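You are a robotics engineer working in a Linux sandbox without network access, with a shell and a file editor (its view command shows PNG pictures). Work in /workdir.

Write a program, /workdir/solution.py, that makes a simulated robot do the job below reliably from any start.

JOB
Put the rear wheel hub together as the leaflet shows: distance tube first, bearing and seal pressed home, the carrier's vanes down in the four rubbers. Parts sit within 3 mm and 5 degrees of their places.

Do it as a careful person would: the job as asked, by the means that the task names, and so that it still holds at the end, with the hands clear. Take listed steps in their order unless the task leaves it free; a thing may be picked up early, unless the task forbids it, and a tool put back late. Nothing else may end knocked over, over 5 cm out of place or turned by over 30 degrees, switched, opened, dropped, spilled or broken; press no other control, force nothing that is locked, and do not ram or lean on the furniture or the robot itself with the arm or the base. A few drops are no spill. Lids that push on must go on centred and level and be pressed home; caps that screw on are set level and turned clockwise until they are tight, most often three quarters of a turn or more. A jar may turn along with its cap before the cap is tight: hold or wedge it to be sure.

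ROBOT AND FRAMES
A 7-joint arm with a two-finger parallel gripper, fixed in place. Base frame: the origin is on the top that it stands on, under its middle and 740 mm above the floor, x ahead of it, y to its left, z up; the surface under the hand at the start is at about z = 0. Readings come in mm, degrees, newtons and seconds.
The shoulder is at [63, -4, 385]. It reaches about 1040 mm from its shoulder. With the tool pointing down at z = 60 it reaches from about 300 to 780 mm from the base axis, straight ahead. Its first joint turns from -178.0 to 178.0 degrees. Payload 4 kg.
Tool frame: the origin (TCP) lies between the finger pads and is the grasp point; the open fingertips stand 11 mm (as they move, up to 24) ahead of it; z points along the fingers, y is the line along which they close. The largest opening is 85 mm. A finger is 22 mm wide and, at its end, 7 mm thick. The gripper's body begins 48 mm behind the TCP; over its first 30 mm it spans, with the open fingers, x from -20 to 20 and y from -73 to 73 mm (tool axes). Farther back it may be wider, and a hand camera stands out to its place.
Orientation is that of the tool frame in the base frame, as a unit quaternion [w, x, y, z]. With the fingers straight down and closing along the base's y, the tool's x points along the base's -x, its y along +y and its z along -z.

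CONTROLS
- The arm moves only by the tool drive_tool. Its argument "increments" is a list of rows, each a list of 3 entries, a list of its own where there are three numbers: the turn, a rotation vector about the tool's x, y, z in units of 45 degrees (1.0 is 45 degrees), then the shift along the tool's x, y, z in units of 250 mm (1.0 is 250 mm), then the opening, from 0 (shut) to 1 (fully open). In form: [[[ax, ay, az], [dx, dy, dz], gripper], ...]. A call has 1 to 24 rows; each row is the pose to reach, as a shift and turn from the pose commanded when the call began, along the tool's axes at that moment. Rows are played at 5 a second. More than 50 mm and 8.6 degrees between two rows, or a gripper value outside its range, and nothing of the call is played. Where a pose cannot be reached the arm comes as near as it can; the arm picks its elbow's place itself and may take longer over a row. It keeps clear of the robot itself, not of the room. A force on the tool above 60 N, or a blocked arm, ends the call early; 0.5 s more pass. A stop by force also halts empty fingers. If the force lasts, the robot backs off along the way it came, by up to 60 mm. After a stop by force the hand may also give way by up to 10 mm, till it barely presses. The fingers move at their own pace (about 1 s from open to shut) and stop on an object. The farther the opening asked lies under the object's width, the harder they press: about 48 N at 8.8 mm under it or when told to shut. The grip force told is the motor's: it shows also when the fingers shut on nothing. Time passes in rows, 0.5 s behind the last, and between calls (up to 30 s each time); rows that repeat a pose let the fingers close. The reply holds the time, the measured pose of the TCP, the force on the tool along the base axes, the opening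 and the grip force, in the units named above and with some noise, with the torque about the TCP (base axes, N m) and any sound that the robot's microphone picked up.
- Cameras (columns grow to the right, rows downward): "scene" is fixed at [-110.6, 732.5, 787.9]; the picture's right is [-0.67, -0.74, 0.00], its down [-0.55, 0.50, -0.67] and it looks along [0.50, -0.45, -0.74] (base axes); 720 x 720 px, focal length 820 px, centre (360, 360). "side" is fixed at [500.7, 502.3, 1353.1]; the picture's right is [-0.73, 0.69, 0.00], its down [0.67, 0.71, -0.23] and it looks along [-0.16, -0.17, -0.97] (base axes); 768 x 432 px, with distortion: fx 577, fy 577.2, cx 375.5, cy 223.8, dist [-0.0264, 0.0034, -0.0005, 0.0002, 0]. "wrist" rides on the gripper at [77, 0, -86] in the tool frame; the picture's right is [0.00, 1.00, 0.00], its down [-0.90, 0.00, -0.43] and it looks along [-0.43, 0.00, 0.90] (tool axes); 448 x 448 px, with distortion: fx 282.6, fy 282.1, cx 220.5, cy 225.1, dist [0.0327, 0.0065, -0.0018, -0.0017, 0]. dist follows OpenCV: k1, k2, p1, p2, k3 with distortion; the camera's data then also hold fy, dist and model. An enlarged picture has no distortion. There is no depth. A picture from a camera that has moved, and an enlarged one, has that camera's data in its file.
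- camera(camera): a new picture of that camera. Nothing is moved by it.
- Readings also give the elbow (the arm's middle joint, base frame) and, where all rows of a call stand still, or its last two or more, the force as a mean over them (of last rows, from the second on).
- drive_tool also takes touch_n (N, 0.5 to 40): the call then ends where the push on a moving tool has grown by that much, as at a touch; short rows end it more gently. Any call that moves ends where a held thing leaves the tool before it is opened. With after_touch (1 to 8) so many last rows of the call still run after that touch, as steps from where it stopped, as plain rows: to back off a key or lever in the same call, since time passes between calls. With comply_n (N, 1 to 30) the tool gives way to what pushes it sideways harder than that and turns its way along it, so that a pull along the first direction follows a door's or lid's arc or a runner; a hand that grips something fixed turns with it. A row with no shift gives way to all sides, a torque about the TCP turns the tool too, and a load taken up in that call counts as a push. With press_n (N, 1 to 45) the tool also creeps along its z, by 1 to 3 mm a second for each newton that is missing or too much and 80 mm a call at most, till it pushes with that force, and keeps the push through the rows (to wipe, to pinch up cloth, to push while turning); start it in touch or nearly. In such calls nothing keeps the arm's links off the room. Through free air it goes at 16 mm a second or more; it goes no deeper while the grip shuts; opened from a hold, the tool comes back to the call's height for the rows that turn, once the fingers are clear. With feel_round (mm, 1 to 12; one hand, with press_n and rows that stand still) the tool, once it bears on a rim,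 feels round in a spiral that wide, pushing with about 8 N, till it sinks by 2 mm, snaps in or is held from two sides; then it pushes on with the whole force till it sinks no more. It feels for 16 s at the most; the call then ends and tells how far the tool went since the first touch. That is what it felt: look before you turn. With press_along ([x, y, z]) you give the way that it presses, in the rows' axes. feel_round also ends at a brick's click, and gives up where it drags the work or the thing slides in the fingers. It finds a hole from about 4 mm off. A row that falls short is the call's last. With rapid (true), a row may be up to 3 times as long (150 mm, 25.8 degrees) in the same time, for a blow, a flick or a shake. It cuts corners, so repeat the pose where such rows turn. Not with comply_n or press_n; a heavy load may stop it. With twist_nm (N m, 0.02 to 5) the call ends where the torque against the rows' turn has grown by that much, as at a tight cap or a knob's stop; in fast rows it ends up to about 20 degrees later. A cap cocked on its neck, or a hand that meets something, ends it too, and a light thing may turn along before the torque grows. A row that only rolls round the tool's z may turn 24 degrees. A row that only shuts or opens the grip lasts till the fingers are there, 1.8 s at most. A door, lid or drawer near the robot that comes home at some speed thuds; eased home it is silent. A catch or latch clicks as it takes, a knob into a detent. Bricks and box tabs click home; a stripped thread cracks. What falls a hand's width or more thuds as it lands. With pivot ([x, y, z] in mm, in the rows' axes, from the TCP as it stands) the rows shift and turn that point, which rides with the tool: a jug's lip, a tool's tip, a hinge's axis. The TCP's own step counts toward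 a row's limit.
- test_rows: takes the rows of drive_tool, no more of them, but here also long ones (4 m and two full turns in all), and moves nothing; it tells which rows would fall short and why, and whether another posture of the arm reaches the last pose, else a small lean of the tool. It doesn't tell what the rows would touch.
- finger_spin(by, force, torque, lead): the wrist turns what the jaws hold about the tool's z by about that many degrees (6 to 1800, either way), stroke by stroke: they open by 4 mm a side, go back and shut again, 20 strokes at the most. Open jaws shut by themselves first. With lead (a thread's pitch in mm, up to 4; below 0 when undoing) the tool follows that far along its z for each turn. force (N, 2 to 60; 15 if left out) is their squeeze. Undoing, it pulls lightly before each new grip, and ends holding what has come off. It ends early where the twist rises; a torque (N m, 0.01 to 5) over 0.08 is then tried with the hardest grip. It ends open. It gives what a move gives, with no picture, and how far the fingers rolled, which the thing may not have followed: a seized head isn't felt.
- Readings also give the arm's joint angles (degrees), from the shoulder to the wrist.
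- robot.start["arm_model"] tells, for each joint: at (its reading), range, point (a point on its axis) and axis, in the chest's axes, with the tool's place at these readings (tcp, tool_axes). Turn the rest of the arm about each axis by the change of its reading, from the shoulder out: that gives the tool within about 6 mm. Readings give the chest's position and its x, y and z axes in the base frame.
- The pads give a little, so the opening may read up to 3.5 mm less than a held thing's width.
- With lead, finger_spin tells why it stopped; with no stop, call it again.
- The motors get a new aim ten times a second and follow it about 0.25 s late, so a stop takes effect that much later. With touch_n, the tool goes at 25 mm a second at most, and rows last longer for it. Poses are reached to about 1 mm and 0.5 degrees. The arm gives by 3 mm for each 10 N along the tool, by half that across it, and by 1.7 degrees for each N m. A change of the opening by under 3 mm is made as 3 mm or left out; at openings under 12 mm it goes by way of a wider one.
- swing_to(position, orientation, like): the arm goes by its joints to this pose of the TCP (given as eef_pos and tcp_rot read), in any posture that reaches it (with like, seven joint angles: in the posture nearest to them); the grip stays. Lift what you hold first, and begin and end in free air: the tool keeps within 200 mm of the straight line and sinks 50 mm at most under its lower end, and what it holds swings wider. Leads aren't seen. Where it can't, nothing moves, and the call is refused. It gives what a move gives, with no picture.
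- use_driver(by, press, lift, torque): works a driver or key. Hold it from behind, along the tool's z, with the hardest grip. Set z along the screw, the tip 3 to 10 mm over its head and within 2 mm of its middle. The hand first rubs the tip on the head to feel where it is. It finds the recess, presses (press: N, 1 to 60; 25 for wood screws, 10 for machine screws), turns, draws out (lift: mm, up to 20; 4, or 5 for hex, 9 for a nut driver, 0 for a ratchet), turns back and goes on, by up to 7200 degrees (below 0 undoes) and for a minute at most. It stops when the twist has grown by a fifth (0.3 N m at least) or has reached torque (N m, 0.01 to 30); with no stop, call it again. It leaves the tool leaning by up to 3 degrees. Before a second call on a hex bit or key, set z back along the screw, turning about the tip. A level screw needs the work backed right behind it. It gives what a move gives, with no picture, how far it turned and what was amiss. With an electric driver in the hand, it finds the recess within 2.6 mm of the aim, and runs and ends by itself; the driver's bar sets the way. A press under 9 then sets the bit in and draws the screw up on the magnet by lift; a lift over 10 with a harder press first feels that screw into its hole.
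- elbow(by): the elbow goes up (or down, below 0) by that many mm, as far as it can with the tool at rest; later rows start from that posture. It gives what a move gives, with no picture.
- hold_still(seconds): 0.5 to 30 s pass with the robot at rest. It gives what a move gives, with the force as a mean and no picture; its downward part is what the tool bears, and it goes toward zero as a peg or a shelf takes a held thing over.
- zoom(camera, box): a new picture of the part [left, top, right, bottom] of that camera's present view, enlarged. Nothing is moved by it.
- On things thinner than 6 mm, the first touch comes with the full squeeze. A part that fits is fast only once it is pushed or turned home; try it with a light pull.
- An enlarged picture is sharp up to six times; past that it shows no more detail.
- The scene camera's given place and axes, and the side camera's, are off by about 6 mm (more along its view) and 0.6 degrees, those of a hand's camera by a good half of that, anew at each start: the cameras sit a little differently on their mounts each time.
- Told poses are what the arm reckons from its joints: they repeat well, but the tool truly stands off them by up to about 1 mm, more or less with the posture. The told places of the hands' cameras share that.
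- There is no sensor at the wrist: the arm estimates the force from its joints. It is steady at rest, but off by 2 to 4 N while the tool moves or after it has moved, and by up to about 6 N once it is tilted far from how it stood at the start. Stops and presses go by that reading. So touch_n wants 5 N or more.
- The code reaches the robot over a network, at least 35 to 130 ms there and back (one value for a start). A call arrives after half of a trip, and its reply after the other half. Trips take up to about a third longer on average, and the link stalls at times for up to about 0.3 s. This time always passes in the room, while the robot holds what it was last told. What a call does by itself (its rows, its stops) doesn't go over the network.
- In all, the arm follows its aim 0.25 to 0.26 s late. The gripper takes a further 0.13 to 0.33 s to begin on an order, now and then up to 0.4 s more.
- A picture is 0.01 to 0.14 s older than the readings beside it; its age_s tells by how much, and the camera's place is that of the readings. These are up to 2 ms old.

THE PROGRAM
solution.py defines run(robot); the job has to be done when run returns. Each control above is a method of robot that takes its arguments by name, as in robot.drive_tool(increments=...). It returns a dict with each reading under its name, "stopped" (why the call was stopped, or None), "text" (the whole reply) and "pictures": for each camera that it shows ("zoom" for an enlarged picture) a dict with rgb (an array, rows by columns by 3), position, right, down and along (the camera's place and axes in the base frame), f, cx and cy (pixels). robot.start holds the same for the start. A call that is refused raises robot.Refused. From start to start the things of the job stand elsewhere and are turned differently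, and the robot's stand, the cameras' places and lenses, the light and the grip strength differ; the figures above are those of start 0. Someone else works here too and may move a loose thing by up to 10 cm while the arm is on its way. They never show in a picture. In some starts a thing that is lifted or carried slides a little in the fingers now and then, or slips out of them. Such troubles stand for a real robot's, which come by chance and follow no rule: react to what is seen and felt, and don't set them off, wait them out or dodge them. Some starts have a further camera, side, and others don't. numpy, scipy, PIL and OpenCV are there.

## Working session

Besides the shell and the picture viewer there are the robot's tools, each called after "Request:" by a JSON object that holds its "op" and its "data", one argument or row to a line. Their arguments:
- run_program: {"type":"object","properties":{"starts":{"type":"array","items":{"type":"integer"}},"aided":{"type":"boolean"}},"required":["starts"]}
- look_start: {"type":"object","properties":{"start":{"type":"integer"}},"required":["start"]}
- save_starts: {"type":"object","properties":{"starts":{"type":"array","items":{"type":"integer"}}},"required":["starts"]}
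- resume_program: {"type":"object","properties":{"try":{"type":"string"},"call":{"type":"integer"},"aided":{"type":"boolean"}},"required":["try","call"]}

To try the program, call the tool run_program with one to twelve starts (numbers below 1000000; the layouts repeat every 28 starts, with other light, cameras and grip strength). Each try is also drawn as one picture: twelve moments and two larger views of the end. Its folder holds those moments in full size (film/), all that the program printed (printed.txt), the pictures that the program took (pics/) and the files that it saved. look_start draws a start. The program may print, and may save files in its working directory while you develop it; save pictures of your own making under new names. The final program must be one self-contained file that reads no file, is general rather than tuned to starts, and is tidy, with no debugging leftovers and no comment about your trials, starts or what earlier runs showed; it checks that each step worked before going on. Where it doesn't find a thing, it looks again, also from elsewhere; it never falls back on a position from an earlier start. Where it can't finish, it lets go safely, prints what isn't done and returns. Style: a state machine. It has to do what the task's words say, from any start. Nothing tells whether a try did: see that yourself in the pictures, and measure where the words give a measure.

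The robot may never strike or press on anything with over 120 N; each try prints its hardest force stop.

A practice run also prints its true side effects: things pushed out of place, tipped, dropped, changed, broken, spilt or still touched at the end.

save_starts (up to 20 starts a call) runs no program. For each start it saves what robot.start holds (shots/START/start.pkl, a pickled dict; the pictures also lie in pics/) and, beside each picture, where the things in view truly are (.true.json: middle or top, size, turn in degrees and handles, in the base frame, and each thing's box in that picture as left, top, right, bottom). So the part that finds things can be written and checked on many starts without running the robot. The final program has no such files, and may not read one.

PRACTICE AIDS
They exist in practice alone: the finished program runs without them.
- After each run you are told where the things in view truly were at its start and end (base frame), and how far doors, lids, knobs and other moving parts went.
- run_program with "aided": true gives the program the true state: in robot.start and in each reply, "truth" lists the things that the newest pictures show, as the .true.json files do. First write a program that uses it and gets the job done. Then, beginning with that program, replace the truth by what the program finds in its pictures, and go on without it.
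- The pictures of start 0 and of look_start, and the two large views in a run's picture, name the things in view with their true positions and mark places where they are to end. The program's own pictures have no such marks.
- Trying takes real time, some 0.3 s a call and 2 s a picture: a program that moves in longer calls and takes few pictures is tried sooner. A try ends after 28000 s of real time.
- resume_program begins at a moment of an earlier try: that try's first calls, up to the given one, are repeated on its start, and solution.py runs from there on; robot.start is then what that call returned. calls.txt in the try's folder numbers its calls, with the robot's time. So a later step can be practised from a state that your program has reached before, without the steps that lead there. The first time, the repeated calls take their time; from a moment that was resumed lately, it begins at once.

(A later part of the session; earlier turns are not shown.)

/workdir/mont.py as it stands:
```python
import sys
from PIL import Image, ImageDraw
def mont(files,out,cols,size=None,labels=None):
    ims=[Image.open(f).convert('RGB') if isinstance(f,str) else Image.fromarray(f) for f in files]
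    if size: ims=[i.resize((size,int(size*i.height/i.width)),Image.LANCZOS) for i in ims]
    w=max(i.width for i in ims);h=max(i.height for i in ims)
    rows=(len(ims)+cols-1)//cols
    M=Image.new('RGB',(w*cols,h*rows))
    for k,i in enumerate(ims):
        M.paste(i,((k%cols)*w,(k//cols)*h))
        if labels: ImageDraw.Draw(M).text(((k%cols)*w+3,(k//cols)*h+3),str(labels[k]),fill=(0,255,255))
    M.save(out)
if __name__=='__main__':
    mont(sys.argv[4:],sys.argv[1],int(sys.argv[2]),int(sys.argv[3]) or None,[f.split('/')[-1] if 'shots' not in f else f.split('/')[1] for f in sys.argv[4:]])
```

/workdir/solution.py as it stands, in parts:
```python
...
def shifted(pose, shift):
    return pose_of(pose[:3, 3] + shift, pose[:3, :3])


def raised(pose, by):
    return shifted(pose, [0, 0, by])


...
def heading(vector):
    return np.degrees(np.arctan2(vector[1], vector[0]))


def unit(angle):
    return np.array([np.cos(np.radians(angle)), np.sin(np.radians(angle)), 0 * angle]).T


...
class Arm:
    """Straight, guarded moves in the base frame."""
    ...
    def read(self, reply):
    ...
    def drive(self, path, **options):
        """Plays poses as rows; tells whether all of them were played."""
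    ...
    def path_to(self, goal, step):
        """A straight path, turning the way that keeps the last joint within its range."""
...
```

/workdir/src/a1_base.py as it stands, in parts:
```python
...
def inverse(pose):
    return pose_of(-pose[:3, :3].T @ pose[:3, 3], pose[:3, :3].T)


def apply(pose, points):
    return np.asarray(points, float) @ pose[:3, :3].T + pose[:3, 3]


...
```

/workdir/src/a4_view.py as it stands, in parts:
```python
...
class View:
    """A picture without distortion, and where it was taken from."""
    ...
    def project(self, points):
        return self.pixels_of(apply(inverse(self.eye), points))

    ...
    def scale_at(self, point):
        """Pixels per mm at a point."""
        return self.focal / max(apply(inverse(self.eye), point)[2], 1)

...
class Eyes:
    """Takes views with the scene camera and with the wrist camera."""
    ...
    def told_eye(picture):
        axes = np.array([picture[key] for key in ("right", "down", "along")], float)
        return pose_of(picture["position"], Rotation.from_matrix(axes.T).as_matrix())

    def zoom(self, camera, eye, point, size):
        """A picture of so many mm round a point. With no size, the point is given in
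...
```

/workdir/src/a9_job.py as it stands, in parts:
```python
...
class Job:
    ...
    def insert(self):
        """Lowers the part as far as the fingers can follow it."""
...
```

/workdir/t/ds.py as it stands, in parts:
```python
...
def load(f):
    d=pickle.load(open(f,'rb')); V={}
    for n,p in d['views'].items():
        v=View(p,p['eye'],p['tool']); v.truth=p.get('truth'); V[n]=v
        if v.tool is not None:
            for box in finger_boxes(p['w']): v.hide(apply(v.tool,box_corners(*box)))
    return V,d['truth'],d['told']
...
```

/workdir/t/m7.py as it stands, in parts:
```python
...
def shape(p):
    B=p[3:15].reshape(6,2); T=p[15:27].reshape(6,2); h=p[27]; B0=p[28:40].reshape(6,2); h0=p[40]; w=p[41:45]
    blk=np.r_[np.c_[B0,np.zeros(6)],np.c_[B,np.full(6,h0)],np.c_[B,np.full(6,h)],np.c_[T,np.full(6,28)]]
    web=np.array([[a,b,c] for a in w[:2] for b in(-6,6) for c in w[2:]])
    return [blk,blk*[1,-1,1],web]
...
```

Request:
{"op": "run_program", "data": {
  "starts": [1,2,4,5,6,7,8,9,11,12,13,28],
  "aided": true
}}

```text
start 1: the program ran to its end; ended at 633 s after 463 calls; force stops 0; side effects: none; picture: runs/020_start1/film.png
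truly, at the start (base frame, mm): rear wheel hub middle [422.0, -293.0, 39.0], turned -27.0 degrees; long distance tube middle [435.0, -433.0, 28.0], turned 104.0 degrees; sprocket carrier middle [785.0, -185.0, 27.0], turned -19.0 degrees; gold axle collar middle [608.0, -374.0, 13.0], turned -145.0 degrees; black damper rubber middle [410.0, -149.0, 14.0], turned 108.0 degrees; black damper rubber middle [134.0, -192.0, 14.0], turned -30.0 degrees; black damper rubber middle [254.0, -200.0, 14.0], turned -63.0 degrees; black damper rubber middle [209.0, -322.0, 14.0], turned 136.0 degrees; wheel bearing middle [572.0, -243.0, 6.0], turned 91.0 degrees; brown dust seal middle [705.0, -329.0, 5.0], turned -29.0 degrees
truly, at the end (base frame, mm): rear wheel hub middle [422.0, -293.0, 39.0], turned -27.0 degrees; long distance tube middle [422.0, -294.0, 42.0], turned 100.0 degrees; sprocket carrier middle [422.0, -294.0, 93.0], turned -27.0 degrees; gold axle collar middle [422.0, -294.0, 123.0], turned -157.0 degrees; black damper rubber middle [441.0, -258.0, 72.0], turned 62.0 degrees; black damper rubber middle [458.0, -312.0, 72.0], turned -28.0 degrees; black damper rubber middle [386.0, -275.0, 72.0], turned 153.0 degrees; black damper rubber middle [404.0, -329.0, 72.0], turned -117.0 degrees; wheel bearing middle [422.0, -293.0, 76.0], turned 78.0 degrees; brown dust seal middle [422.0, -294.0, 120.0], turned -10.0 degrees; leaflet middle [407.0, 54.0, 133.0], turned 1.0 degrees
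The distance tube is in its place.
The bearing is in its place.
The rubber is in its place.
The rubber is in its place.
The rubber is in its place.
The rubber is in its place.
The sprocket carrier is in its place.
The dust seal is in its place.
The collar is in its place.
The hub is put together.
clock 632 calls 463 pics 99 real 623

start 2: the program ran to its end; ended at 625 s after 466 calls; force stops 0; side effects: none; picture: runs/020_start2/film.png
truly, at the start (base frame, mm): rear wheel hub middle [443.0, 166.0, 39.0], turned 165.0 degrees; long distance tube middle [728.0, 206.0, 28.0], turned 126.0 degrees; sprocket carrier middle [627.0, 332.0, 27.0], turned -170.0 degrees; gold axle collar middle [529.0, -44.0, 13.0], turned 54.0 degrees; black damper rubber middle [383.0, -52.0, 14.0], turned -2.0 degrees; black damper rubber middle [296.0, -172.0, 14.0], turned -144.0 degrees; black damper rubber middle [467.0, -86.0, 14.0], turned -42.0 degrees; black damper rubber middle [291.0, 61.0, 14.0], turned 135.0 degrees; wheel bearing middle [618.0, 84.0, 6.0], turned 108.0 degrees; brown dust seal middle [802.0, 257.0, 5.0], turned 47.0 degrees; leaflet middle [242.0, 348.0, 133.0], turned 53.0 degrees
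truly, at the end (base frame, mm): rear wheel hub middle [443.0, 166.0, 39.0], turned 165.0 degrees; long distance tube middle [443.0, 166.0, 42.0], turned 140.0 degrees; sprocket carrier middle [444.0, 167.0, 93.0], turned 165.0 degrees; gold axle collar middle [443.0, 167.0, 123.0], turned 83.0 degrees; black damper rubber middle [453.0, 206.0, 72.0], turned 75.0 degrees; black damper rubber middle [433.0, 127.0, 72.0], turned -105.0 degrees; black damper rubber middle [482.0, 156.0, 72.0], turned -15.0 degrees; black damper rubber middle [404.0, 177.0, 72.0], turned 165.0 degrees; wheel bearing middle [443.0, 166.0, 76.0], turned 124.0 degrees; brown dust seal middle [444.0, 167.0, 120.0], turned 75.0 degrees; leaflet middle [242.0, 348.0, 133.0], turned 53.0 degrees
The distance tube is in its place.
The bearing is in its place.
The rubber is in its place.
The rubber is in its place.
  at 286 s call 214 in approach
Setback with the rubber: it is no longer where it was.
The rubber is in its place.
The rubber is in its place.
The sprocket carrier is in its place.
The dust seal is in its place.
The collar is in its place.
The hub is put together.
clock 625 calls 466 pics 107 real 605

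start 4: the program ran to its end; ended at 910 s after 826 calls; force stops 0; side effects: none; picture: runs/020_start4/film.png
truly, at the start (base frame, mm): rear wheel hub middle [426.0, -270.0, 39.0], turned -172.0 degrees; long distance tube middle [725.0, -388.0, 28.0], turned -180.0 degrees; sprocket carrier middle [665.0, -177.0, 27.0], turned -37.0 degrees; gold axle collar middle [80.0, -192.0, 13.0], turned -5.0 degrees; black damper rubber middle [252.0, -243.0, 14.0], turned -72.0 degrees; black damper rubber middle [369.0, -417.0, 14.0], turned -85.0 degrees; black damper rubber middle [100.0, -258.0, 14.0], turned 71.0 degrees; black damper rubber middle [347.0, -117.0, 14.0], turned 164.0 degrees; wheel bearing middle [508.0, -415.0, 6.0], turned 61.0 degrees; brown dust seal middle [575.0, -389.0, 5.0], turned -11.0 degrees
truly, at the end (base frame, mm): rear wheel hub middle [426.0, -270.0, 39.0], turned -172.0 degrees; long distance tube middle [744.0, -437.0, 10.0], turned -156.0 degrees; sprocket carrier middle [665.0, -177.0, 27.0], turned -37.0 degrees; gold axle collar middle [80.0, -192.0, 13.0], turned -5.0 degrees; black damper rubber middle [252.0, -243.0, 14.0], turned -72.0 degrees; black damper rubber middle [369.0, -417.0, 14.0], turned -85.0 degrees; black damper rubber middle [100.0, -258.0, 14.0], turned 71.0 degrees; black damper rubber middle [347.0, -117.0, 14.0], turned 164.0 degrees; wheel bearing middle [508.0, -415.0, 6.0], turned 61.0 degrees; brown dust seal middle [575.0, -389.0, 5.0], turned -11.0 degrees
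  at 68 s call 53 in carry
Setback with the distance tube: it is not in the fingers.
  at 166 s call 151 in find_part
Setback with the distance tube: the distance tube is nowhere to be seen.
  at 274 s call 249 in find_part
Setback with the distance tube: the distance tube is nowhere to be seen.
  at 378 s call 343 in find_part
Setback with the distance tube: the distance tube is nowhere to be seen.
  at 485 s call 439 in find_part
Setback with the distance tube: the distance tube is nowhere to be seen.
  at 585 s call 533 in find_part
Setback with the distance tube: the distance tube is nowhere to be seen.
  at 689 s call 630 in find_part
Setback with the distance tube: the distance tube is nowhere to be seen.
  at 794 s call 727 in find_part
Setback with the distance tube: the distance tube is nowhere to be seen.
  at 902 s call 826 in find_part
Setback with the distance tube: the distance tube is nowhere to be seen.
Not done: distance tube, bearing, rubber, rubber, rubber, rubber, sprocket carrier, dust seal, collar.
clock 902 calls 826 pics 631 real 1159

start 5: the program ran to its end; ended at 654 s after 491 calls; force stops 0; side effects: none; picture: runs/020_start5/film.png
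truly, at the start (base frame, mm): rear wheel hub middle [416.0, -252.0, 39.0], turned 10.0 degrees; long distance tube middle [507.0, -418.0, 28.0], turned -135.0 degrees; sprocket carrier middle [628.0, -259.0, 27.0], turned 70.0 degrees; gold axle collar middle [335.0, -386.0, 13.0], turned -41.0 degrees; black damper rubber middle [240.0, -214.0, 14.0], turned 67.0 degrees; black damper rubber middle [179.0, -391.0, 14.0], turned 86.0 degrees; black damper rubber middle [505.0, -106.0, 14.0], turned 98.0 degrees; black damper rubber middle [372.0, -92.0, 14.0], turned 165.0 degrees; wheel bearing middle [577.0, -398.0, 6.0], turned 40.0 degrees; brown dust seal middle [795.0, -399.0, 5.0], turned -123.0 degrees
truly, at the end (base frame, mm): rear wheel hub middle [416.0, -252.0, 39.0], turned 10.0 degrees; long distance tube middle [416.0, -251.0, 42.0], turned -116.0 degrees; sprocket carrier middle [417.0, -252.0, 93.0], turned 10.0 degrees; gold axle collar middle [417.0, -253.0, 123.0], turned -16.0 degrees; black damper rubber middle [423.0, -292.0, 72.0], turned -81.0 degrees; black damper rubber middle [456.0, -245.0, 72.0], turned 9.0 degrees; black damper rubber middle [410.0, -212.0, 72.0], turned 100.0 degrees; black damper rubber middle [377.0, -259.0, 72.0], turned -170.0 degrees; wheel bearing middle [416.0, -252.0, 76.0], turned 48.0 degrees; brown dust seal middle [417.0, -252.0, 120.0], turned -128.0 degrees; leaflet middle [422.0, 85.0, 133.0], turned -4.0 degrees
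The distance tube is in its place.
The bearing is in its place.
The rubber is in its place.
The rubber is in its place.
The rubber is in its place.
The rubber is in its place.
  at 425 s call 319 in carry
Setback with the sprocket carrier: it is not in the fingers.
The sprocket carrier is in its place.
The dust seal is in its place.
The collar is in its place.
The hub is put together.
clock 654 calls 491 pics 113 real 632

start 6: the program ran to its end; ended at 612 s after 447 calls; force stops 0; side effects: none; picture: runs/020_start6/film.png
truly, at the start (base frame, mm): rear wheel hub middle [452.0, 167.0, 39.0], turned 35.0 degrees; long distance tube middle [643.0, 165.0, 28.0], turned -109.0 degrees; sprocket carrier middle [612.0, 392.0, 27.0], turned -42.0 degrees; gold axle collar middle [295.0, -172.0, 13.0], turned 97.0 degrees; black damper rubber middle [310.0, 48.0, 14.0], turned -157.0 degrees; black damper rubber middle [427.0, -104.0, 14.0], turned -172.0 degrees; black damper rubber middle [468.0, -38.0, 14.0], turned 43.0 degrees; black damper rubber middle [343.0, -124.0, 14.0], turned 43.0 degrees; wheel bearing middle [630.0, 236.0, 6.0], turned -16.0 degrees; brown dust seal middle [601.0, 128.0, 5.0], turned 135.0 degrees; leaflet middle [235.0, 303.0, 133.0], turned 57.0 degrees
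truly, at the end (base frame, mm): rear wheel hub middle [452.0, 167.0, 39.0], turned 35.0 degrees; long distance tube middle [453.0, 167.0, 42.0], turned -104.0 degrees; sprocket carrier middle [453.0, 167.0, 93.0], turned -56.0 degrees; gold axle collar middle [453.0, 167.0, 123.0], turned 147.0 degrees; black damper rubber middle [476.0, 134.0, 72.0], turned -55.0 degrees; black damper rubber middle [419.0, 144.0, 72.0], turned -145.0 degrees; black damper rubber middle [430.0, 200.0, 72.0], turned 124.0 degrees; black damper rubber middle [486.0, 190.0, 72.0], turned 34.0 degrees; wheel bearing middle [452.0, 167.0, 76.0], turned -30.0 degrees; brown dust seal middle [453.0, 167.0, 120.0], turned 139.0 degrees; leaflet middle [235.0, 303.0, 133.0], turned 57.0 degrees
The distance tube is in its place.
The bearing is in its place.
The rubber is in its place.
The rubber is in its place.
The rubber is in its place.
The rubber is in its place.
The sprocket carrier is in its place.
The dust seal is in its place.
The collar is in its place.
The hub is put together.
clock 612 calls 447 pics 99 real 596

start 7: the program ran to its end; ended at 536 s after 427 calls; force stops 0; side effects: hub carrier is still touched; picture: runs/020_start7/film.png
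truly, at the start (base frame, mm): rear wheel hub middle [460.0, 113.0, 39.0], turned 144.0 degrees; long distance tube middle [586.0, 192.0, 28.0], turned 124.0 degrees; sprocket carrier middle [705.0, 407.0, 27.0], turned 78.0 degrees; gold axle collar middle [499.0, -36.0, 13.0], turned -25.0 degrees; black damper rubber middle [376.0, 211.0, 14.0], turned -56.0 degrees; black damper rubber middle [381.0, -132.0, 14.0], turned 129.0 degrees; black damper rubber middle [585.0, 70.0, 14.0], turned 139.0 degrees; black damper rubber middle [311.0, 7.0, 14.0], turned -49.0 degrees; wheel bearing middle [596.0, 312.0, 6.0], turned 32.0 degrees; brown dust seal middle [504.0, 322.0, 5.0], turned -60.0 degrees; leaflet middle [265.0, 370.0, 133.0], turned 48.0 degrees
truly, at the end (base frame, mm): rear wheel hub middle [460.0, 113.0, 39.0], turned 144.0 degrees; long distance tube middle [459.0, 114.0, 42.0], turned 121.0 degrees; sprocket carrier middle [736.0, 401.0, 29.0], turned 74.0 degrees; gold axle collar middle [499.0, -36.0, 13.0], turned -25.0 degrees; black damper rubber middle [493.0, 89.0, 72.0], turned -36.0 degrees; black damper rubber middle [484.0, 146.0, 72.0], turned 53.0 degrees; black damper rubber middle [428.0, 137.0, 72.0], turned 144.0 degrees; black damper rubber middle [436.0, 81.0, 72.0], turned -126.0 degrees; wheel bearing middle [460.0, 113.0, 76.0], turned 41.0 degrees; brown dust seal middle [504.0, 322.0, 5.0], turned -60.0 degrees
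The distance tube is in its place.
The bearing is in its place.
The rubber is in its place.
The rubber is in its place.
The rubber is in its place.
The rubber is in its place.
  at 405 s call 308 in plan_parking
Setback with the sprocket carrier: there is no room to take it anew.
  at 421 s call 323 in plan_parking
Setback with the sprocket carrier: there is no room to take it anew.
  at 435 s call 337 in plan_parking
Setback with the sprocket carrier: there is no room to take it anew.
  at 449 s call 350 in plan_parking
Setback with the sprocket carrier: there is no room to take it anew.
  at 462 s call 363 in plan_parking
Setback with the sprocket carrier: there is no room to take it anew.
  at 476 s call 376 in plan_parking
Setback with the sprocket carrier: there is no room to take it anew.
  at 489 s call 389 in plan_parking
Setback with the sprocket carrier: there is no room to take it anew.
  at 503 s call 402 in plan_parking
Setback with the sprocket carrier: there is no room to take it anew.
  at 533 s call 426 in take
Setback with the sprocket carrier: a move was stopped in row 3: the arm was blocked; the commanded pose is now the measured one.
  at 536 s call 427 in give_up
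Setback with the sprocket carrier: a move was stopped in row 9: the arm was blocked; the commanded pose is now the measured one.
Not done: sprocket carrier, dust seal, collar.
clock 536 calls 427 pics 122 real 489

start 8: the program ran to its end; ended at 560 s after 431 calls; force stops 0; side effects: none; picture: runs/020_start8/film.png
truly, at the start (base frame, mm): rear wheel hub middle [509.0, 175.0, 39.0], turned 45.0 degrees; long distance tube middle [486.0, 21.0, 28.0], turned -31.0 degrees; sprocket carrier middle [626.0, 379.0, 27.0], turned -69.0 degrees; gold axle collar middle [585.0, -4.0, 13.0], turned 84.0 degrees; black damper rubber middle [363.0, 135.0, 14.0], turned -124.0 degrees; black damper rubber middle [325.0, -112.0, 14.0], turned -7.0 degrees; black damper rubber middle [401.0, -3.0, 14.0], turned -142.0 degrees; black damper rubber middle [313.0, 60.0, 14.0], turned -33.0 degrees; wheel bearing middle [608.0, 56.0, 6.0], turned 32.0 degrees; brown dust seal middle [677.0, 146.0, 5.0], turned 172.0 degrees; leaflet middle [306.0, 390.0, 133.0], turned 21.0 degrees
truly, at the end (base frame, mm): rear wheel hub middle [509.0, 175.0, 39.0], turned 45.0 degrees; long distance tube middle [509.0, 175.0, 42.0], turned -22.0 degrees; sprocket carrier middle [510.0, 175.0, 93.0], turned -45.0 degrees; gold axle collar middle [510.0, 175.0, 123.0], turned 98.0 degrees; black damper rubber middle [481.0, 204.0, 72.0], turned 135.0 degrees; black damper rubber middle [538.0, 203.0, 72.0], turned 44.0 degrees; black damper rubber middle [538.0, 146.0, 72.0], turned -45.0 degrees; black damper rubber middle [481.0, 146.0, 72.0], turned -135.0 degrees; wheel bearing middle [509.0, 175.0, 76.0], turned 47.0 degrees; brown dust seal middle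 [510.0, 175.0, 120.0], turned 170.0 degrees; leaflet middle [306.0, 390.0, 133.0], turned 21.0 degrees
The distance tube is in its place.
The bearing is in its place.
The rubber is in its place.
The rubber is in its place.
The rubber is in its place.
The rubber is in its place.
The sprocket carrier is in its place.
The dust seal is in its place.
The collar is in its place.
The hub is put together.
clock 560 calls 431 pics 91 real 556

start 9: the program ran to its end; ended at 635 s after 469 calls; force stops 0; side effects: none; picture: runs/020_start9/film.png
truly, at the start (base frame, mm): rear wheel hub middle [448.0, -272.0, 39.0], turned 4.0 degrees; long distance tube middle [538.0, -399.0, 28.0], turned 141.0 degrees; sprocket carrier middle [660.0, -207.0, 27.0], turned 132.0 degrees; gold axle collar middle [165.0, -230.0, 13.0], turned 68.0 degrees; black damper rubber middle [269.0, -149.0, 14.0], turned 63.0 degrees; black damper rubber middle [265.0, -285.0, 14.0], turned 171.0 degrees; black damper rubber middle [174.0, -299.0, 14.0], turned -57.0 degrees; black damper rubber middle [468.0, -135.0, 14.0], turned 63.0 degrees; wheel bearing middle [759.0, -372.0, 6.0], turned -20.0 degrees; brown dust seal middle [657.0, -375.0, 5.0], turned -116.0 degrees; white guide shoe middle [-30.0, -246.0, 9.0], turned 90.0 degrees
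truly, at the end (base frame, mm): rear wheel hub middle [415.0, -323.0, 39.0], turned 4.0 degrees; long distance tube middle [415.0, -323.0, 42.0], turned 150.0 degrees; sprocket carrier middle [416.0, -323.0, 93.0], turned 94.0 degrees; gold axle collar middle [416.0, -324.0, 123.0], turned 87.0 degrees; black damper rubber middle [456.0, -321.0, 72.0], turned 4.0 degrees; black damper rubber middle [375.0, -326.0, 72.0], turned -176.0 degrees; black damper rubber middle [413.0, -283.0, 72.0], turned 94.0 degrees; black damper rubber middle [419.0, -364.0, 72.0], turned -86.0 degrees; wheel bearing middle [415.0, -323.0, 76.0], turned -33.0 degrees; brown dust seal middle [416.0, -323.0, 120.0], turned -129.0 degrees; leaflet middle [454.0, 41.0, 133.0], turned -10.0 degrees
  at 12 s call 12 in calibrate
Setback with the distance tube: the hub is not where it was.
The distance tube is in its place.
The bearing is in its place.
The rubber is in its place.
The rubber is in its place.
The rubber is in its place.
The rubber is in its place.
The sprocket carrier is in its place.
The dust seal is in its place.
The collar is in its place.
The hub is put together.
clock 635 calls 469 pics 103 real 598

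start 11: the program ran to its end; ended at 930 s after 740 calls; force stops 0; side effects: none; picture: runs/020_start11/film.png
truly, at the start (base frame, mm): rear wheel hub middle [418.0, 180.0, 39.0], turned 146.0 degrees; long distance tube middle [726.0, 233.0, 28.0], turned -128.0 degrees; sprocket carrier middle [590.0, 299.0, 27.0], turned 104.0 degrees; gold axle collar middle [559.0, -48.0, 13.0], turned -82.0 degrees; black damper rubber middle [507.0, 33.0, 14.0], turned -58.0 degrees; black damper rubber middle [331.0, -144.0, 14.0], turned 121.0 degrees; black damper rubber middle [370.0, 9.0, 14.0], turned -110.0 degrees; black damper rubber middle [225.0, 15.0, 14.0], turned -45.0 degrees; wheel bearing middle [593.0, 101.0, 6.0], turned 151.0 degrees; brown dust seal middle [778.0, 315.0, 5.0], turned 66.0 degrees
truly, at the end (base frame, mm): rear wheel hub middle [418.0, 180.0, 39.0], turned 146.0 degrees; long distance tube middle [418.0, 180.0, 42.0], turned -122.0 degrees; sprocket carrier middle [590.0, 299.0, 27.0], turned 104.0 degrees; gold axle collar middle [559.0, -48.0, 13.0], turned -82.0 degrees; black damper rubber middle [396.0, 147.0, 72.0], turned -123.0 degrees; black damper rubber middle [292.0, -228.0, 15.0], turned 53.0 degrees; black damper rubber middle [452.0, 158.0, 72.0], turned -34.0 degrees; black damper rubber middle [441.0, 214.0, 72.0], turned 57.0 degrees; wheel bearing middle [418.0, 180.0, 76.0], turned 165.0 degrees; brown dust seal middle [778.0, 315.0, 5.0], turned 66.0 degrees; white guide shoe middle [153.0, -195.0, 9.0], turned 135.0 degrees; white guide shoe middle [117.0, -230.0, 9.0], turned 135.0 degrees; white guide shoe middle [82.0, -266.0, 9.0], turned 135.0 degrees; pulley sleeve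 middle [39.0, -322.0, 21.0], turned 45.0 degrees; black flange nut middle [81.0, -138.0, 7.0], turned 45.0 degrees
The distance tube is in its place.
  at 118 s call 92 in carry
Setback with the bearing: it is not in the fingers.
The bearing is in its place.
The rubber is in its place.
The rubber is in its place.
The rubber is in its place.
  at 452 s call 335 in carry
Setback with the rubber: it is not in the fingers.
  at 561 s call 426 in find_part
Setback with the rubber: the rubber is nowhere to be seen.
  at 572 s call 434 in find_part
Setback with the rubber: row 11 steps farther than a row can; nothing moved.
  at 678 s call 526 in find_part
Setback with the rubber: the rubber is nowhere to be seen.
  at 689 s call 534 in find_part
Setback with the rubber: row 11 steps farther than a row can; nothing moved.
  at 797 s call 628 in find_part
Setback with the rubber: the rubber is nowhere to be seen.
  at 808 s call 636 in find_part
Setback with the rubber: row 11 steps farther than a row can; nothing moved.
  at 918 s call 728 in find_part
Setback with the rubber: the rubber is nowhere to be seen.
  at 929 s call 736 in find_part
Setback with the rubber: row 11 steps farther than a row can; nothing moved.
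Not done: rubber, sprocket carrier, dust seal, collar.
clock 929 calls 736 pics 390 real 996

start 12: the program ran to its end; ended at 574 s after 434 calls; force stops 0; side effects: none; picture: runs/020_start12/film.png
truly, at the start (base frame, mm): rear wheel hub middle [251.0, 407.0, 39.0], turned 19.0 degrees; long distance tube middle [412.0, 611.0, 28.0], turned -58.0 degrees; sprocket carrier middle [199.0, 700.0, 27.0], turned -105.0 degrees; gold axle collar middle [247.0, 137.0, 13.0], turned 37.0 degrees; black damper rubber middle [114.0, 387.0, 14.0], turned 6.0 degrees; black damper rubber middle [280.0, 228.0, 14.0], turned 67.0 degrees; black damper rubber middle [383.0, 194.0, 14.0], turned -13.0 degrees; black damper rubber middle [391.0, 349.0, 14.0], turned -7.0 degrees; wheel bearing middle [345.0, 582.0, 6.0], turned -178.0 degrees; brown dust seal middle [351.0, 648.0, 5.0], turned 179.0 degrees
truly, at the end (base frame, mm): rear wheel hub middle [251.0, 407.0, 39.0], turned 19.0 degrees; long distance tube middle [251.0, 407.0, 42.0], turned -62.0 degrees; sprocket carrier middle [251.0, 407.0, 93.0], turned -161.0 degrees; gold axle collar middle [251.0, 407.0, 123.0], turned 72.0 degrees; black damper rubber middle [237.0, 445.0, 72.0], turned 110.0 degrees; black damper rubber middle [213.0, 394.0, 72.0], turned -161.0 degrees; black damper rubber middle [264.0, 369.0, 72.0], turned -70.0 degrees; black damper rubber middle [289.0, 420.0, 72.0], turned 20.0 degrees; wheel bearing middle [251.0, 407.0, 76.0], turned -171.0 degrees; brown dust seal middle [251.0, 407.0, 120.0], turned -177.0 degrees; leaflet middle [-89.0, 462.0, 133.0], turned 100.0 degrees
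The distance tube is in its place.
  at 115 s call 90 in approach
Setback with the bearing: it is no longer where it was.
The bearing is in its place.
The rubber is in its place.
The rubber is in its place.
The rubber is in its place.
The rubber is in its place.
The sprocket carrier is in its place.
The dust seal is in its place.
The collar is in its place.
The hub is put together.
clock 574 calls 434 pics 98 real 572

start 13: the program ran to its end; ended at 570 s after 409 calls; force stops 0; side effects: none; picture: runs/020_start13/film.png
truly, at the start (base frame, mm): rear wheel hub middle [456.0, -236.0, 39.0], turned 156.0 degrees; long distance tube middle [676.0, -399.0, 28.0], turned 28.0 degrees; sprocket carrier middle [670.0, -229.0, 27.0], turned 166.0 degrees; gold axle collar middle [191.0, -124.0, 13.0], turned 108.0 degrees; black damper rubber middle [112.0, -227.0, 14.0], turned -125.0 degrees; black damper rubber middle [209.0, -256.0, 14.0], turned 77.0 degrees; black damper rubber middle [297.0, -286.0, 14.0], turned 7.0 degrees; black damper rubber middle [290.0, -116.0, 14.0], turned -106.0 degrees; wheel bearing middle [342.0, -383.0, 6.0], turned -139.0 degrees; brown dust seal middle [514.0, -412.0, 5.0], turned 180.0 degrees
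truly, at the end (base frame, mm): rear wheel hub middle [457.0, -236.0, 39.0], turned 156.0 degrees; long distance tube middle [456.0, -236.0, 42.0], turned 30.0 degrees; sprocket carrier middle [457.0, -237.0, 93.0], turned 156.0 degrees; gold axle collar middle [457.0, -237.0, 123.0], turned 130.0 degrees; black damper rubber middle [420.0, -220.0, 72.0], turned 156.0 degrees; black damper rubber middle [494.0, -253.0, 72.0], turned -25.0 degrees; black damper rubber middle [474.0, -200.0, 72.0], turned 65.0 degrees; black damper rubber middle [441.0, -273.0, 72.0], turned -114.0 degrees; wheel bearing middle [457.0, -236.0, 76.0], turned -105.0 degrees; brown dust seal middle [457.0, -237.0, 120.0], turned -159.0 degrees; leaflet middle [438.0, 32.0, 133.0], turned -3.0 degrees
The distance tube is in its place.
The bearing is in its place.
The rubber is in its place.
The rubber is in its place.
The rubber is in its place.
The rubber is in its place.
The sprocket carrier is in its place.
The dust seal is in its place.
The collar is in its place.
The hub is put together.
clock 570 calls 409 pics 91 real 554

start 28: the program ran to its end; ended at 628 s after 425 calls; force stops 0; side effects: none; picture: runs/020_start28/film.png
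truly, at the start (base frame, mm): rear wheel hub middle [299.0, 231.0, 39.0], turned -96.0 degrees; long distance tube middle [144.0, 176.0, 28.0], turned 48.0 degrees; sprocket carrier middle [112.0, 306.0, 27.0], turned 6.0 degrees; gold axle collar middle [577.0, 142.0, 13.0], turned -50.0 degrees; black damper rubber middle [367.0, 379.0, 14.0], turned -15.0 degrees; black damper rubber middle [294.0, 82.0, 14.0], turned 77.0 degrees; black damper rubber middle [492.0, 261.0, 14.0], turned -90.0 degrees; black damper rubber middle [549.0, 347.0, 14.0], turned 28.0 degrees; wheel bearing middle [432.0, 354.0, 6.0], turned 5.0 degrees; brown dust seal middle [259.0, 386.0, 5.0], turned -133.0 degrees; leaflet middle [360.0, -87.0, 133.0], turned -180.0 degrees
truly, at the end (base frame, mm): rear wheel hub middle [299.0, 231.0, 39.0], turned -96.0 degrees; long distance tube middle [299.0, 232.0, 42.0], turned 77.0 degrees; sprocket carrier middle [300.0, 231.0, 93.0], turned -6.0 degrees; gold axle collar middle [300.0, 231.0, 123.0], turned -27.0 degrees; black damper rubber middle [339.0, 227.0, 72.0], turned -6.0 degrees; black damper rubber middle [295.0, 191.0, 72.0], turned -96.0 degrees; black damper rubber middle [304.0, 271.0, 72.0], turned 83.0 degrees; wheel bearing middle [299.0, 231.0, 76.0], turned 31.0 degrees; brown dust seal middle [300.0, 231.0, 120.0], turned -145.0 degrees; leaflet middle [360.0, -87.0, 133.0], turned -180.0 degrees
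The distance tube is in its place.
The bearing is in its place.
The rubber is in its place.
The rubber is in its place.
The rubber is in its place.
The rubber is in its place.
The sprocket carrier is in its place.
The dust seal is in its place.
The collar is in its place.
The hub is put together.
clock 627 calls 425 pics 90 real 597
```

```bash
cd /workdir; for s in 4 5 11; do echo "== $s"; grep -B6 -A1 "not in the fingers" runs/020_start$s/log.txt | cut -c1-210; done; grep -n "^5[0-4] \|^ *5[0-4][ :]" runs/020_start4/calls.txt | cut -c1-300
```

```text
== 4
  60.9    settle res [ 0.   0.2 -0. ] [-0.   0.1  0.1]
  62.7    lower left 0.4 push 1.1 at [ 723.3 -387.3   69.9] off [-0.1 -0.1] 
  62.7 TAKE distance tube call 50
  64.5    grip (0,) w 20.0 f 38 
  65.8 CARRY distance tube call 52
  67.5    ~ drive_tool heard  stop stopped in row 5: the held thing left the tool; the commanded pose is now the measured one w 0.0 [721.4, -386.7, 157.4]
  67.5 !! SETBACK it is not in the fingers
  67.5 RECOVER distance tube call 53
== 5
 420.0    lower left -1.0 push 2.2 at [ 627.9 -260.1   60.4] off [-0.3 -0.2] 
 420.0 TAKE sprocket carrier call 316
 421.8    grip (0,) w 48.0 f 42 
 422.9 CARRY sprocket carrier call 318
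 425.0    ~ drive_tool heard thud
stopped in row 8: the held thing left the too stop stopped in row 8: the held thing left the tool; the commanded pose is now the measured one w 28.0 [629.3, -260.9, 206.9]
 425.0 !! SETBACK it is not in the fingers
 425.0 RECOVER sprocket carrier call 319
== 11
 113.2    lower left -0.4 push 1.7 at [592.8 100.   26.6] off [-0.1  0.3] 
 113.2 TAKE bearing call 89
 115.2    grip (0,) w 36.8 f 37 
 116.4 CARRY bearing call 91
 118.3    ~ drive_tool heard thud
stopped in row 8: the held thing left the too stop stopped in row 8: the held thing left the tool; the commanded pose is now the measured one w 0.0 [593.3, 99.5, 176.5]
 118.3 !! SETBACK it is not in the fingers
 118.3 RECOVER bearing call 92
--
 447.1    lower left -0.4 push 0.7 at [ 331.1 -141.5   38.6] off [ 0.1 -0.1] 
 447.1 TAKE rubber call 332
 448.8    grip (0,) w 25.5 f 36 
 450.2 CARRY rubber call 334
 452.3    ~ drive_tool heard thud
stopped in row 8: the held thing left the too stop stopped in row 8: the held thing left the tool; the commanded pose is now the measured one w 0.0 [331.7, -141.3, 205.4]
 452.3 !! SETBACK it is not in the fingers
 452.3 RECOVER rubber call 335
50:50 62.7 s drive_tool
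51:51 64.5 s drive_tool
52:52 65.8 s drive_tool
53:53 67.5 s drive_tool
54:54 68.7 s drive_tool
```

```bash
cd /workdir; grep -n -m1 -A14 "FIND_PART sprocket" runs/020_start7/log.txt | cut -c1-200; tail -32 runs/020_start7/log.txt | cut -c1-200; grep -h "grasp Grasp" runs/020_start*/log.txt | sed 's/.*pitch=//; s/, aside.*width=/ w/; s/)//' | grep -v "^0 " | sort -k2,2 -k1,1n | column -c 200
```

```text
273: 391.6 FIND_PART sprocket carrier call 295
274- 394.2    travel [565.2 330.3 298. ] y33.1 l39.5 q [ 31  26  -2 109   6   5  -6]
275- 394.2    note wrist [('carr', 0.65, 779, 424)]
276- 395.9    travel [634.3 339.8 297.2] y30.7 l39.6 q [28 33 -3 97  6 10 -5]
277- 395.9    note wrist [('carr', 0.69, 780, 425)]
278- 395.9    fit_standing sprocket carrier [781.1 426.   54. ] y0.0 l0.0 moved [0.7 0.7 0. ] s0.53 err [1.1 1.  0. ] yaw 74.0 tilt 0 f053
279- 395.9    turn -15.7 s0.83
280- 395.9 PLAN_GRASP sprocket carrier call 300
281- 399.6    travel [753.9 412.  296.8] y30.6 l24.7 q [29 60 -4 33  4 62 -1]
282- 399.6    grasp Grasp(yaw=np.float64(29.345448553665857), pitch=-22, aside=0, opening=61, shut=0, width=48) gaps 99 86 solid 233
283- 399.6 PLAN_PARKING sprocket carrier call 303
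284- 403.7    travel [527.3 132.8 299.4] y15.9 l0.3 q [14 30 -2 88  2 63 -1]
285- 405.2    travel [431.9 105.1 300.4] y15.9 l9.8 q [ 13  12  -4 116   2  43  -1]
286- 405.2 !! SETBACK there is no room to take it anew
287- 405.2 RECOVER sprocket carrier call 308
 505.2 INSPECT_HUB sprocket carrier call 404
 506.1    travel [431.8 104.7 300.4] y16.1 l10.1 q [ 10  12  -6 116   2  42  -2]
 506.1    fit_standing hub [460.5 113.3  78. ] y-36.3 l0.0 moved [0.1 0.1 0. ] s0.61 err [ 0.5  0.3 -0. ] yaw 144.0 tilt 0 f068
 506.1    turn -36.3 s0.92
 506.1 FIND_PART sprocket carrier call 406
 508.9    travel [634.4 339.5 300.4] y30.4 l40.0 q [29 33 -3 97  9 10 -9]
 508.9    note wrist [('carr', 0.7, 780, 425)]
 508.9    fit_standing sprocket carrier [781.1 426.6  54. ] y0.0 l0.0 moved [0.7 1.3 0. ] s0.53 err [1.1 1.6 0. ] yaw 74.0 tilt 0 f069
 508.9    turn -15.7 s0.82
 508.9 PLAN_GRASP sprocket carrier call 409
 511.5    travel [755.4 411.2 301.6] y30.7 l25.0 q [29 60 -7 33  7 62 -2]
 511.5    grasp Grasp(yaw=np.float64(29.345448553665857), pitch=-22, aside=0, opening=61, shut=0, width=48) gaps 99 85 solid 233
 511.5 PLAN_PARKING sprocket carrier call 411
 514.6    travel [527.7 131.5 300.8] y16.0 l0.3 q [12 29 -6 88  3 63 -2]
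 516.9    travel [414.4 129.  300.6] y-19.2 l14.8 q [ 33  10   5 119  15  42 -58]
 516.9 APPROACH sprocket carrier call 415
 522.6    travel [778.7 424.8  95.4] y29.4 l21.9 q [29 80 -9 24 11 54 -4]
 522.6    fit_standing sprocket carrier [779.9 425.5  54. ] y-15.7 l0.0 moved [-1.2 -1.1  0. ] s0.62 err [-0.1  0.5  0. ] yaw 74.0 tilt 0 f070
 522.6    turn -15.7 s0.87
 523.8    settle res [-0.4  0.1 -0.9] [-0.1 -0.1  0.1]
 525.4    lower left -0.6 push 2.2 at [777.4 423.9  82.2] off [ 0.1 -0.1] 
 525.4    fit_standing sprocket carrier [779.8 425.5  54. ] y-15.7 l0.0 moved [-0.1  0.1  0. ] s0.62 err [-0.2  0.5  0. ] yaw 74.0 tilt 0 f071
 525.4    turn -15.7 s0.85
 526.5    settle res [-0.3  0.2 -1.1] [-0.1 -0.1  0.1]
 528.5    lower left -0.2 push 1.2 at [777.7 423.9  61.6] off [ 0.6 -0.1] 
 528.5 TAKE sprocket carrier call 423
 530.5    grip (0,) w 48.1 f 49 
 533.3    ~ drive_tool heard  stop stopped in row 3: the arm was blocked; the commanded pose is now the measured one w 48.1 [772.9, 422.3, 61.7]
 533.3 !! SETBACK a move was stopped in row 3: the arm was blocked; the commanded pose is now the measured one
 533.3 GIVE_UP sprocket carrier call 426
 535.5    ~ drive_tool heard  stop stopped in row 9: the arm was blocked; the commanded pose is now the measured one w 48.1 [737.2, 401.9, 63.4]
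 535.5 !! SETBACK a move was stopped in row 9: the arm was blocked; the commanded pose is now the measured onebash: column: command not found
```

```bash
cd /workdir; ls runs/020_start11/pics | wc -l; ls runs/020_start11/film runs/020_start4/film | head -40; grep -n -A12 "not in the fingers" runs/020_start11/log.txt | tail -14 | cut -c1-220; ls runs/020_start11/pics | sed -n '150,170p' | tr '\n' ' '
```

```text
786
runs/020_start11/film:
00_0s.png
01_34s.png
02_70s.png
03_105s.png
04_148s.png
05_210s.png
06_329s.png
07_457s.png
08_602s.png
09_705s.png
10_827s.png
11_930s.png

runs/020_start4/film:
00_0s.png
01_34s.png
02_72s.png
03_108s.png
04_154s.png
05_220s.png
06_303s.png
07_417s.png
08_574s.png
09_673s.png
10_786s.png
11_910s.png
--
316: 452.3 !! SETBACK it is not in the fingers
317- 452.3 RECOVER rubber call 335
318- 453.5    grip (0.0,) w 0.0 f 28 
319- 455.1    grip (6.0,) w 6.0 f 0 
320- 456.8 INSPECT_HUB rubber call 338
321- 459.4    travel [390.8 167.6 300.4] y26.7 l10.0 q [ 19  10  -8 118   2  42  -2]
322- 459.4    fit_standing hub [418.2 180.4  78. ] y-34.5 l0.0 moved [0.3 0.2 0. ] s0.60 err [ 0.2  0.4 -0. ] yaw 146.0 tilt 0 f057
323- 459.4    turn -34.3 s0.89
324- 459.4    filled_pockets {0, 1, 3} [(-1.51, -1.49), (-1.63, -1.54), (-0.23, -0.24), (-1.5, -1.61)]
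325- 459.4 FIND_PART rubber call 340
326- 463.7    travel [163.4 419.1 298.7] y75.8 l1.4 q [ 65  23 -14  99   5  58  -5]
327- 463.7    note wrist []
328- 467.2    travel [443.8 191.8 299.9] y26.8 l9.9 q [ 32  16   7 109  -3  44   4]
308_zoom.png 310_zoom.json 310_zoom.png 314_zoom.json 314_zoom.png 318_zoom.json 318_zoom.png 325_zoom.json 325_zoom.png 335_zoom.json 335_zoom.png 356_zoom.json 356_zoom.png 359_zoom.json 359_zoom.png 360_zoom.json 360_zoom.png 363_zoom.json 363_zoom.png 366_zoom.json 366_zoom.png 
```

```bash
cd /workdir; ls runs/020_start7 | grep -v jpg; ls runs/020_start7/film; python3 mont.py /tmp/m.png 2 600 runs/020_start7/film/10_*.png runs/020_start7/film/11_*.png; grep -h "grasp Grasp" runs/020_start*/log.txt | sed 's/.*pitch=//; s/, aside.*width=/ w/; s/)//' | grep -v "^0 " | sort -k2,2 -k1,1n | tr '\n' '|'
```

```text
calls.txt
film
film.png
log.txt
pics
printed.txt
solution.py
views.pkl
00_0s.png
01_17s.png
02_50s.png
03_75s.png
04_98s.png
05_127s.png
06_170s.png
07_216s.png
08_269s.png
09_334s.png
10_435s.png
11_536s.png
-10 w20 gaps 99 32 solid 157|-5 w20 gaps 74 47 solid 128|35 w20 gaps 41 21 solid 2|-22 w21 gaps 96 46 solid 185|-16 w21 gaps 99 57 solid 182|5 w24.8 gaps 99 85 solid 114|10 w24.8 gaps 99 34 solid 50|16 w24.8 gaps 99 51 solid 85|22 w24.8 gaps 42 37 solid 28|5 w25.3 gaps 19 13 solid 36|5 w25.3 gaps 77 85 solid 111|5 w25.3 gaps 86 74 solid 19|5 w25.3 gaps 88 82 solid 60|5 w25.3 gaps 99 77 solid 149|5 w25.3 gaps 99 80 solid 19|10 w25.3 gaps 17 6 solid 23|10 w25.3 gaps 20 3 solid 22|10 w25.3 gaps 48 45 solid 44|10 w25.3 gaps 62 63 solid 42|10 w25.3 gaps 67 56 solid 7|10 w25.3 gaps 71 58 solid 47|10 w25.3 gaps 77 66 solid 42|10 w25.3 gaps 88 85 solid 7|10 w25.3 gaps 99 66 solid 11|10 w25.3 gaps 99 99 solid 136|16 w25.3 gaps 74 9 solid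 57|22 w25.3 gaps 76 52 solid 40|28 w25.3 gaps 63 43 solid 28|-16 w36.7 gaps 69 38 solid 170|-22 w48 gaps 99 84 solid 233|-22 w48 gaps 99 84 solid 233|-22 w48 gaps 99 85 solid 233|-22 w48 gaps 99 85 solid 233|-22 w48 gaps 99 85 solid 233|-22 w48 gaps 99 85 solid 233|-22 w48 gaps 99 85 solid 233|-22 w48 gaps 99 85 solid 233|-22 w48 gaps 99 86 solid 233|-10 w48 gaps 99 99 solid 222|
```

View /tmp/m.png

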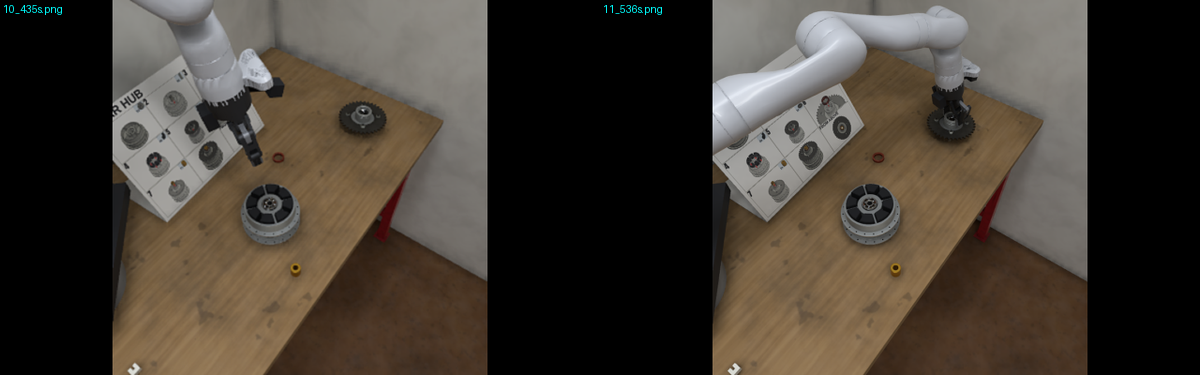

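```bash
cd /workdir; cat src/a[1-9]*.py > solution.py; cat >> solution.py <<'EOF'

def run(robot):
    np.set_printoptions(suppress=True, precision=1, linewidth=200)
    arm = Arm(robot); arm.opening = 0
    def show(t): print(t, arm.pose[:3,3], 'r %.0f' % np.hypot(*arm.pose[:2,3]), np.round(arm.joints), 'F', arm.push, arm.stopped[:40])
    show('start')
    for k in range(7):
        z = arm.pose[2,3]
        arm.drive(arm.path_to(raised(arm.aim, 15), 8)); show('lift')
        arm.read(robot.hold_still(seconds=1)); show('still')
        if arm.pose[2,3] > z + 8: break
        arm.aim = arm.pose
        arm.drive(arm.path_to(shifted(arm.aim, -15*unit(heading(arm.pose[:3,3])) + [0,0,2]), 5)); show('drag')
    arm.drive(arm.path_to(raised(arm.aim, 60), 20)); show('lift more')
    r = robot.hold_still(seconds=2); print(r['text'][:500])
EOF
```

```text
(no output)
```

Request:
{"op": "resume_program", "data": {
  "try": "020_start7",
  "call": 425,
  "aided": true
}}

```text
start 7: the program ran to its end; ended at 548 s after 10 calls; force stops 0; side effects: hub carrier is still touched; picture: runs/021_start7/film.png
truly, at the start (base frame, mm): rear wheel hub middle [460.0, 113.0, 39.0], turned 144.0 degrees; long distance tube middle [586.0, 192.0, 28.0], turned 124.0 degrees; sprocket carrier middle [705.0, 407.0, 27.0], turned 78.0 degrees; gold axle collar middle [499.0, -36.0, 13.0], turned -25.0 degrees; black damper rubber middle [376.0, 211.0, 14.0], turned -56.0 degrees; black damper rubber middle [381.0, -132.0, 14.0], turned 129.0 degrees; black damper rubber middle [585.0, 70.0, 14.0], turned 139.0 degrees; black damper rubber middle [311.0, 7.0, 14.0], turned -49.0 degrees; wheel bearing middle [596.0, 312.0, 6.0], turned 32.0 degrees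; brown dust seal middle [504.0, 322.0, 5.0], turned -60.0 degrees; leaflet middle [265.0, 370.0, 133.0], turned 48.0 degrees
truly, at the end (base frame, mm): rear wheel hub middle [460.0, 113.0, 39.0], turned 144.0 degrees; long distance tube middle [459.0, 114.0, 42.0], turned 121.0 degrees; sprocket carrier middle [740.0, 404.0, 115.0], turned 76.0 degrees; gold axle collar middle [499.0, -36.0, 13.0], turned -25.0 degrees; black damper rubber middle [493.0, 89.0, 72.0], turned -36.0 degrees; black damper rubber middle [484.0, 146.0, 72.0], turned 53.0 degrees; black damper rubber middle [428.0, 137.0, 72.0], turned 144.0 degrees; black damper rubber middle [436.0, 81.0, 72.0], turned -126.0 degrees; wheel bearing middle [460.0, 113.0, 76.0], turned 41.0 degrees; brown dust seal middle [504.0, 322.0, 5.0], turned -60.0 degrees
start [772.4 421.3  61.8] r 880 [29. 82. -9. 25. 11. 52. -4.] F -3.6 
lift [768.1 418.9  61.6] r 875 [29. 82. -9. 25. 11. 53. -4.] F 1.2 stopped in row 3: the arm was blocked; t
still [767.6 418.7  61.6] r 874 [29. 82. -9. 25. 11. 53. -4.] F 0.7 
drag [753.7 410.7  61.4] r 858 [28. 78. -9. 34. 11. 48. -6.] F -3.0 
lift [749.  408.6  61.7] r 853 [28. 78. -9. 34. 11. 49. -6.] F -5.3 
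still [749.4 408.9  62.1] r 854 [28. 78. -9. 34. 11. 49. -6.] F -5.2 
drag [735.7 401.3  62.9] r 838 [28. 75. -8. 42. 11. 45. -6.] F -4.0 
lift [733.6 399.8  74.5] r 835 [28. 74. -9. 42. 11. 46. -6.] F -5.9 
still [740.4 403.9  95.2] r 843 [28. 72. -9. 42. 11. 46. -6.] F -4.7 
lift more [734.1 400.9 138.8] r 836 [28. 69. -9. 42. 11. 51. -6.] F -5.5 
clock: 547.6
eef_pos: [738.7, 403.1, 155.3]
tcp_rot: [-0.044, 0.953, 0.248, 0.166]
ft_force: [-0.5, 2.7, -6.3]
mean force: [-0.69, 2.66, -5.9]
wrist_torque: [-0.42, 0.02, -0.2]
grip_width: 48.1
grip_force: 48.6
joint angles: [28.1, 67.4, -8.9, 41.9, 10.8, 51.4, -6.1]
elbow: [405.1, 177.9, 547.0]
chest position: [0.0, -0.2, 384.8]
chest axes: [[1.0, 0.0, -0.0002], [0.0, 1.0, -0.0001], [0.0002, 0.0001, 1.0]]
stops so far: 1
```

```bash
cd /workdir; cat > t/crop.py <<'EOF'
import sys,glob,json; sys.path.insert(0,'/workdir/t')
from rv import *
def picview(png):
    j=json.load(open(png[:-4]+'.json')); j['rgb']=np.array(Image.open(png).convert('RGB'))
    return View(j,Eyes.told_eye(j)), j
def crops(run,pt,first,size=120,n=8,minscale=0.9):
    out=[]
    for png in sorted(glob.glob('/workdir/runs/'+run+'/pics/*zoom.png')):
        k=int(os.path.basename(png)[:3])
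        if k<first: continue
        v,j=picview(png); u=v.project(np.array(pt,float)); s=v.scale_at(np.array(pt,float)); h=int(s*size/2)
        if s>minscale and (u>h*.6).all() and (u<v.rgb.shape[0]-h*.6).all() and apply(inverse(v.eye),np.array(pt,float))[2]>0:
            im=cv2.getRectSubPix(v.rgb,(2*h,2*h),tuple(map(float,u))); f='/tmp/c_%s_%d.png'%(run[-3:],k)
            Image.fromarray(cv2.resize(im,(300,300),interpolation=cv2.INTER_CUBIC)).save(f); out.append(f)
            if len(out)>=n: break
    return out
if __name__=='__main__':
    print(open(glob.glob('/workdir/runs/020_start4/pics/*zoom.json')[0]).read()[:400])
    a=crops('020_start4',(744,-437,10),56,n=4)+crops('020_start11',(292,-228,15),338,n=4)
    mont('/tmp/m.png',4,300,a) if False else os.system('python3 /workdir/mont.py /tmp/m.png 4 300 '+' '.join(a))
EOF
python3 t/crop.py
```

```text
{"position": [301.2, -568.5, 397.1], "right": [-0.9189, -0.3944, 0.0006], "down": [-0.3801, 0.886, 0.2653], "along": [-0.1052, 0.2436, -0.9642], "f": 494.4, "cx": 56.9, "cy": 64.4, "age_s": 0.042}
```

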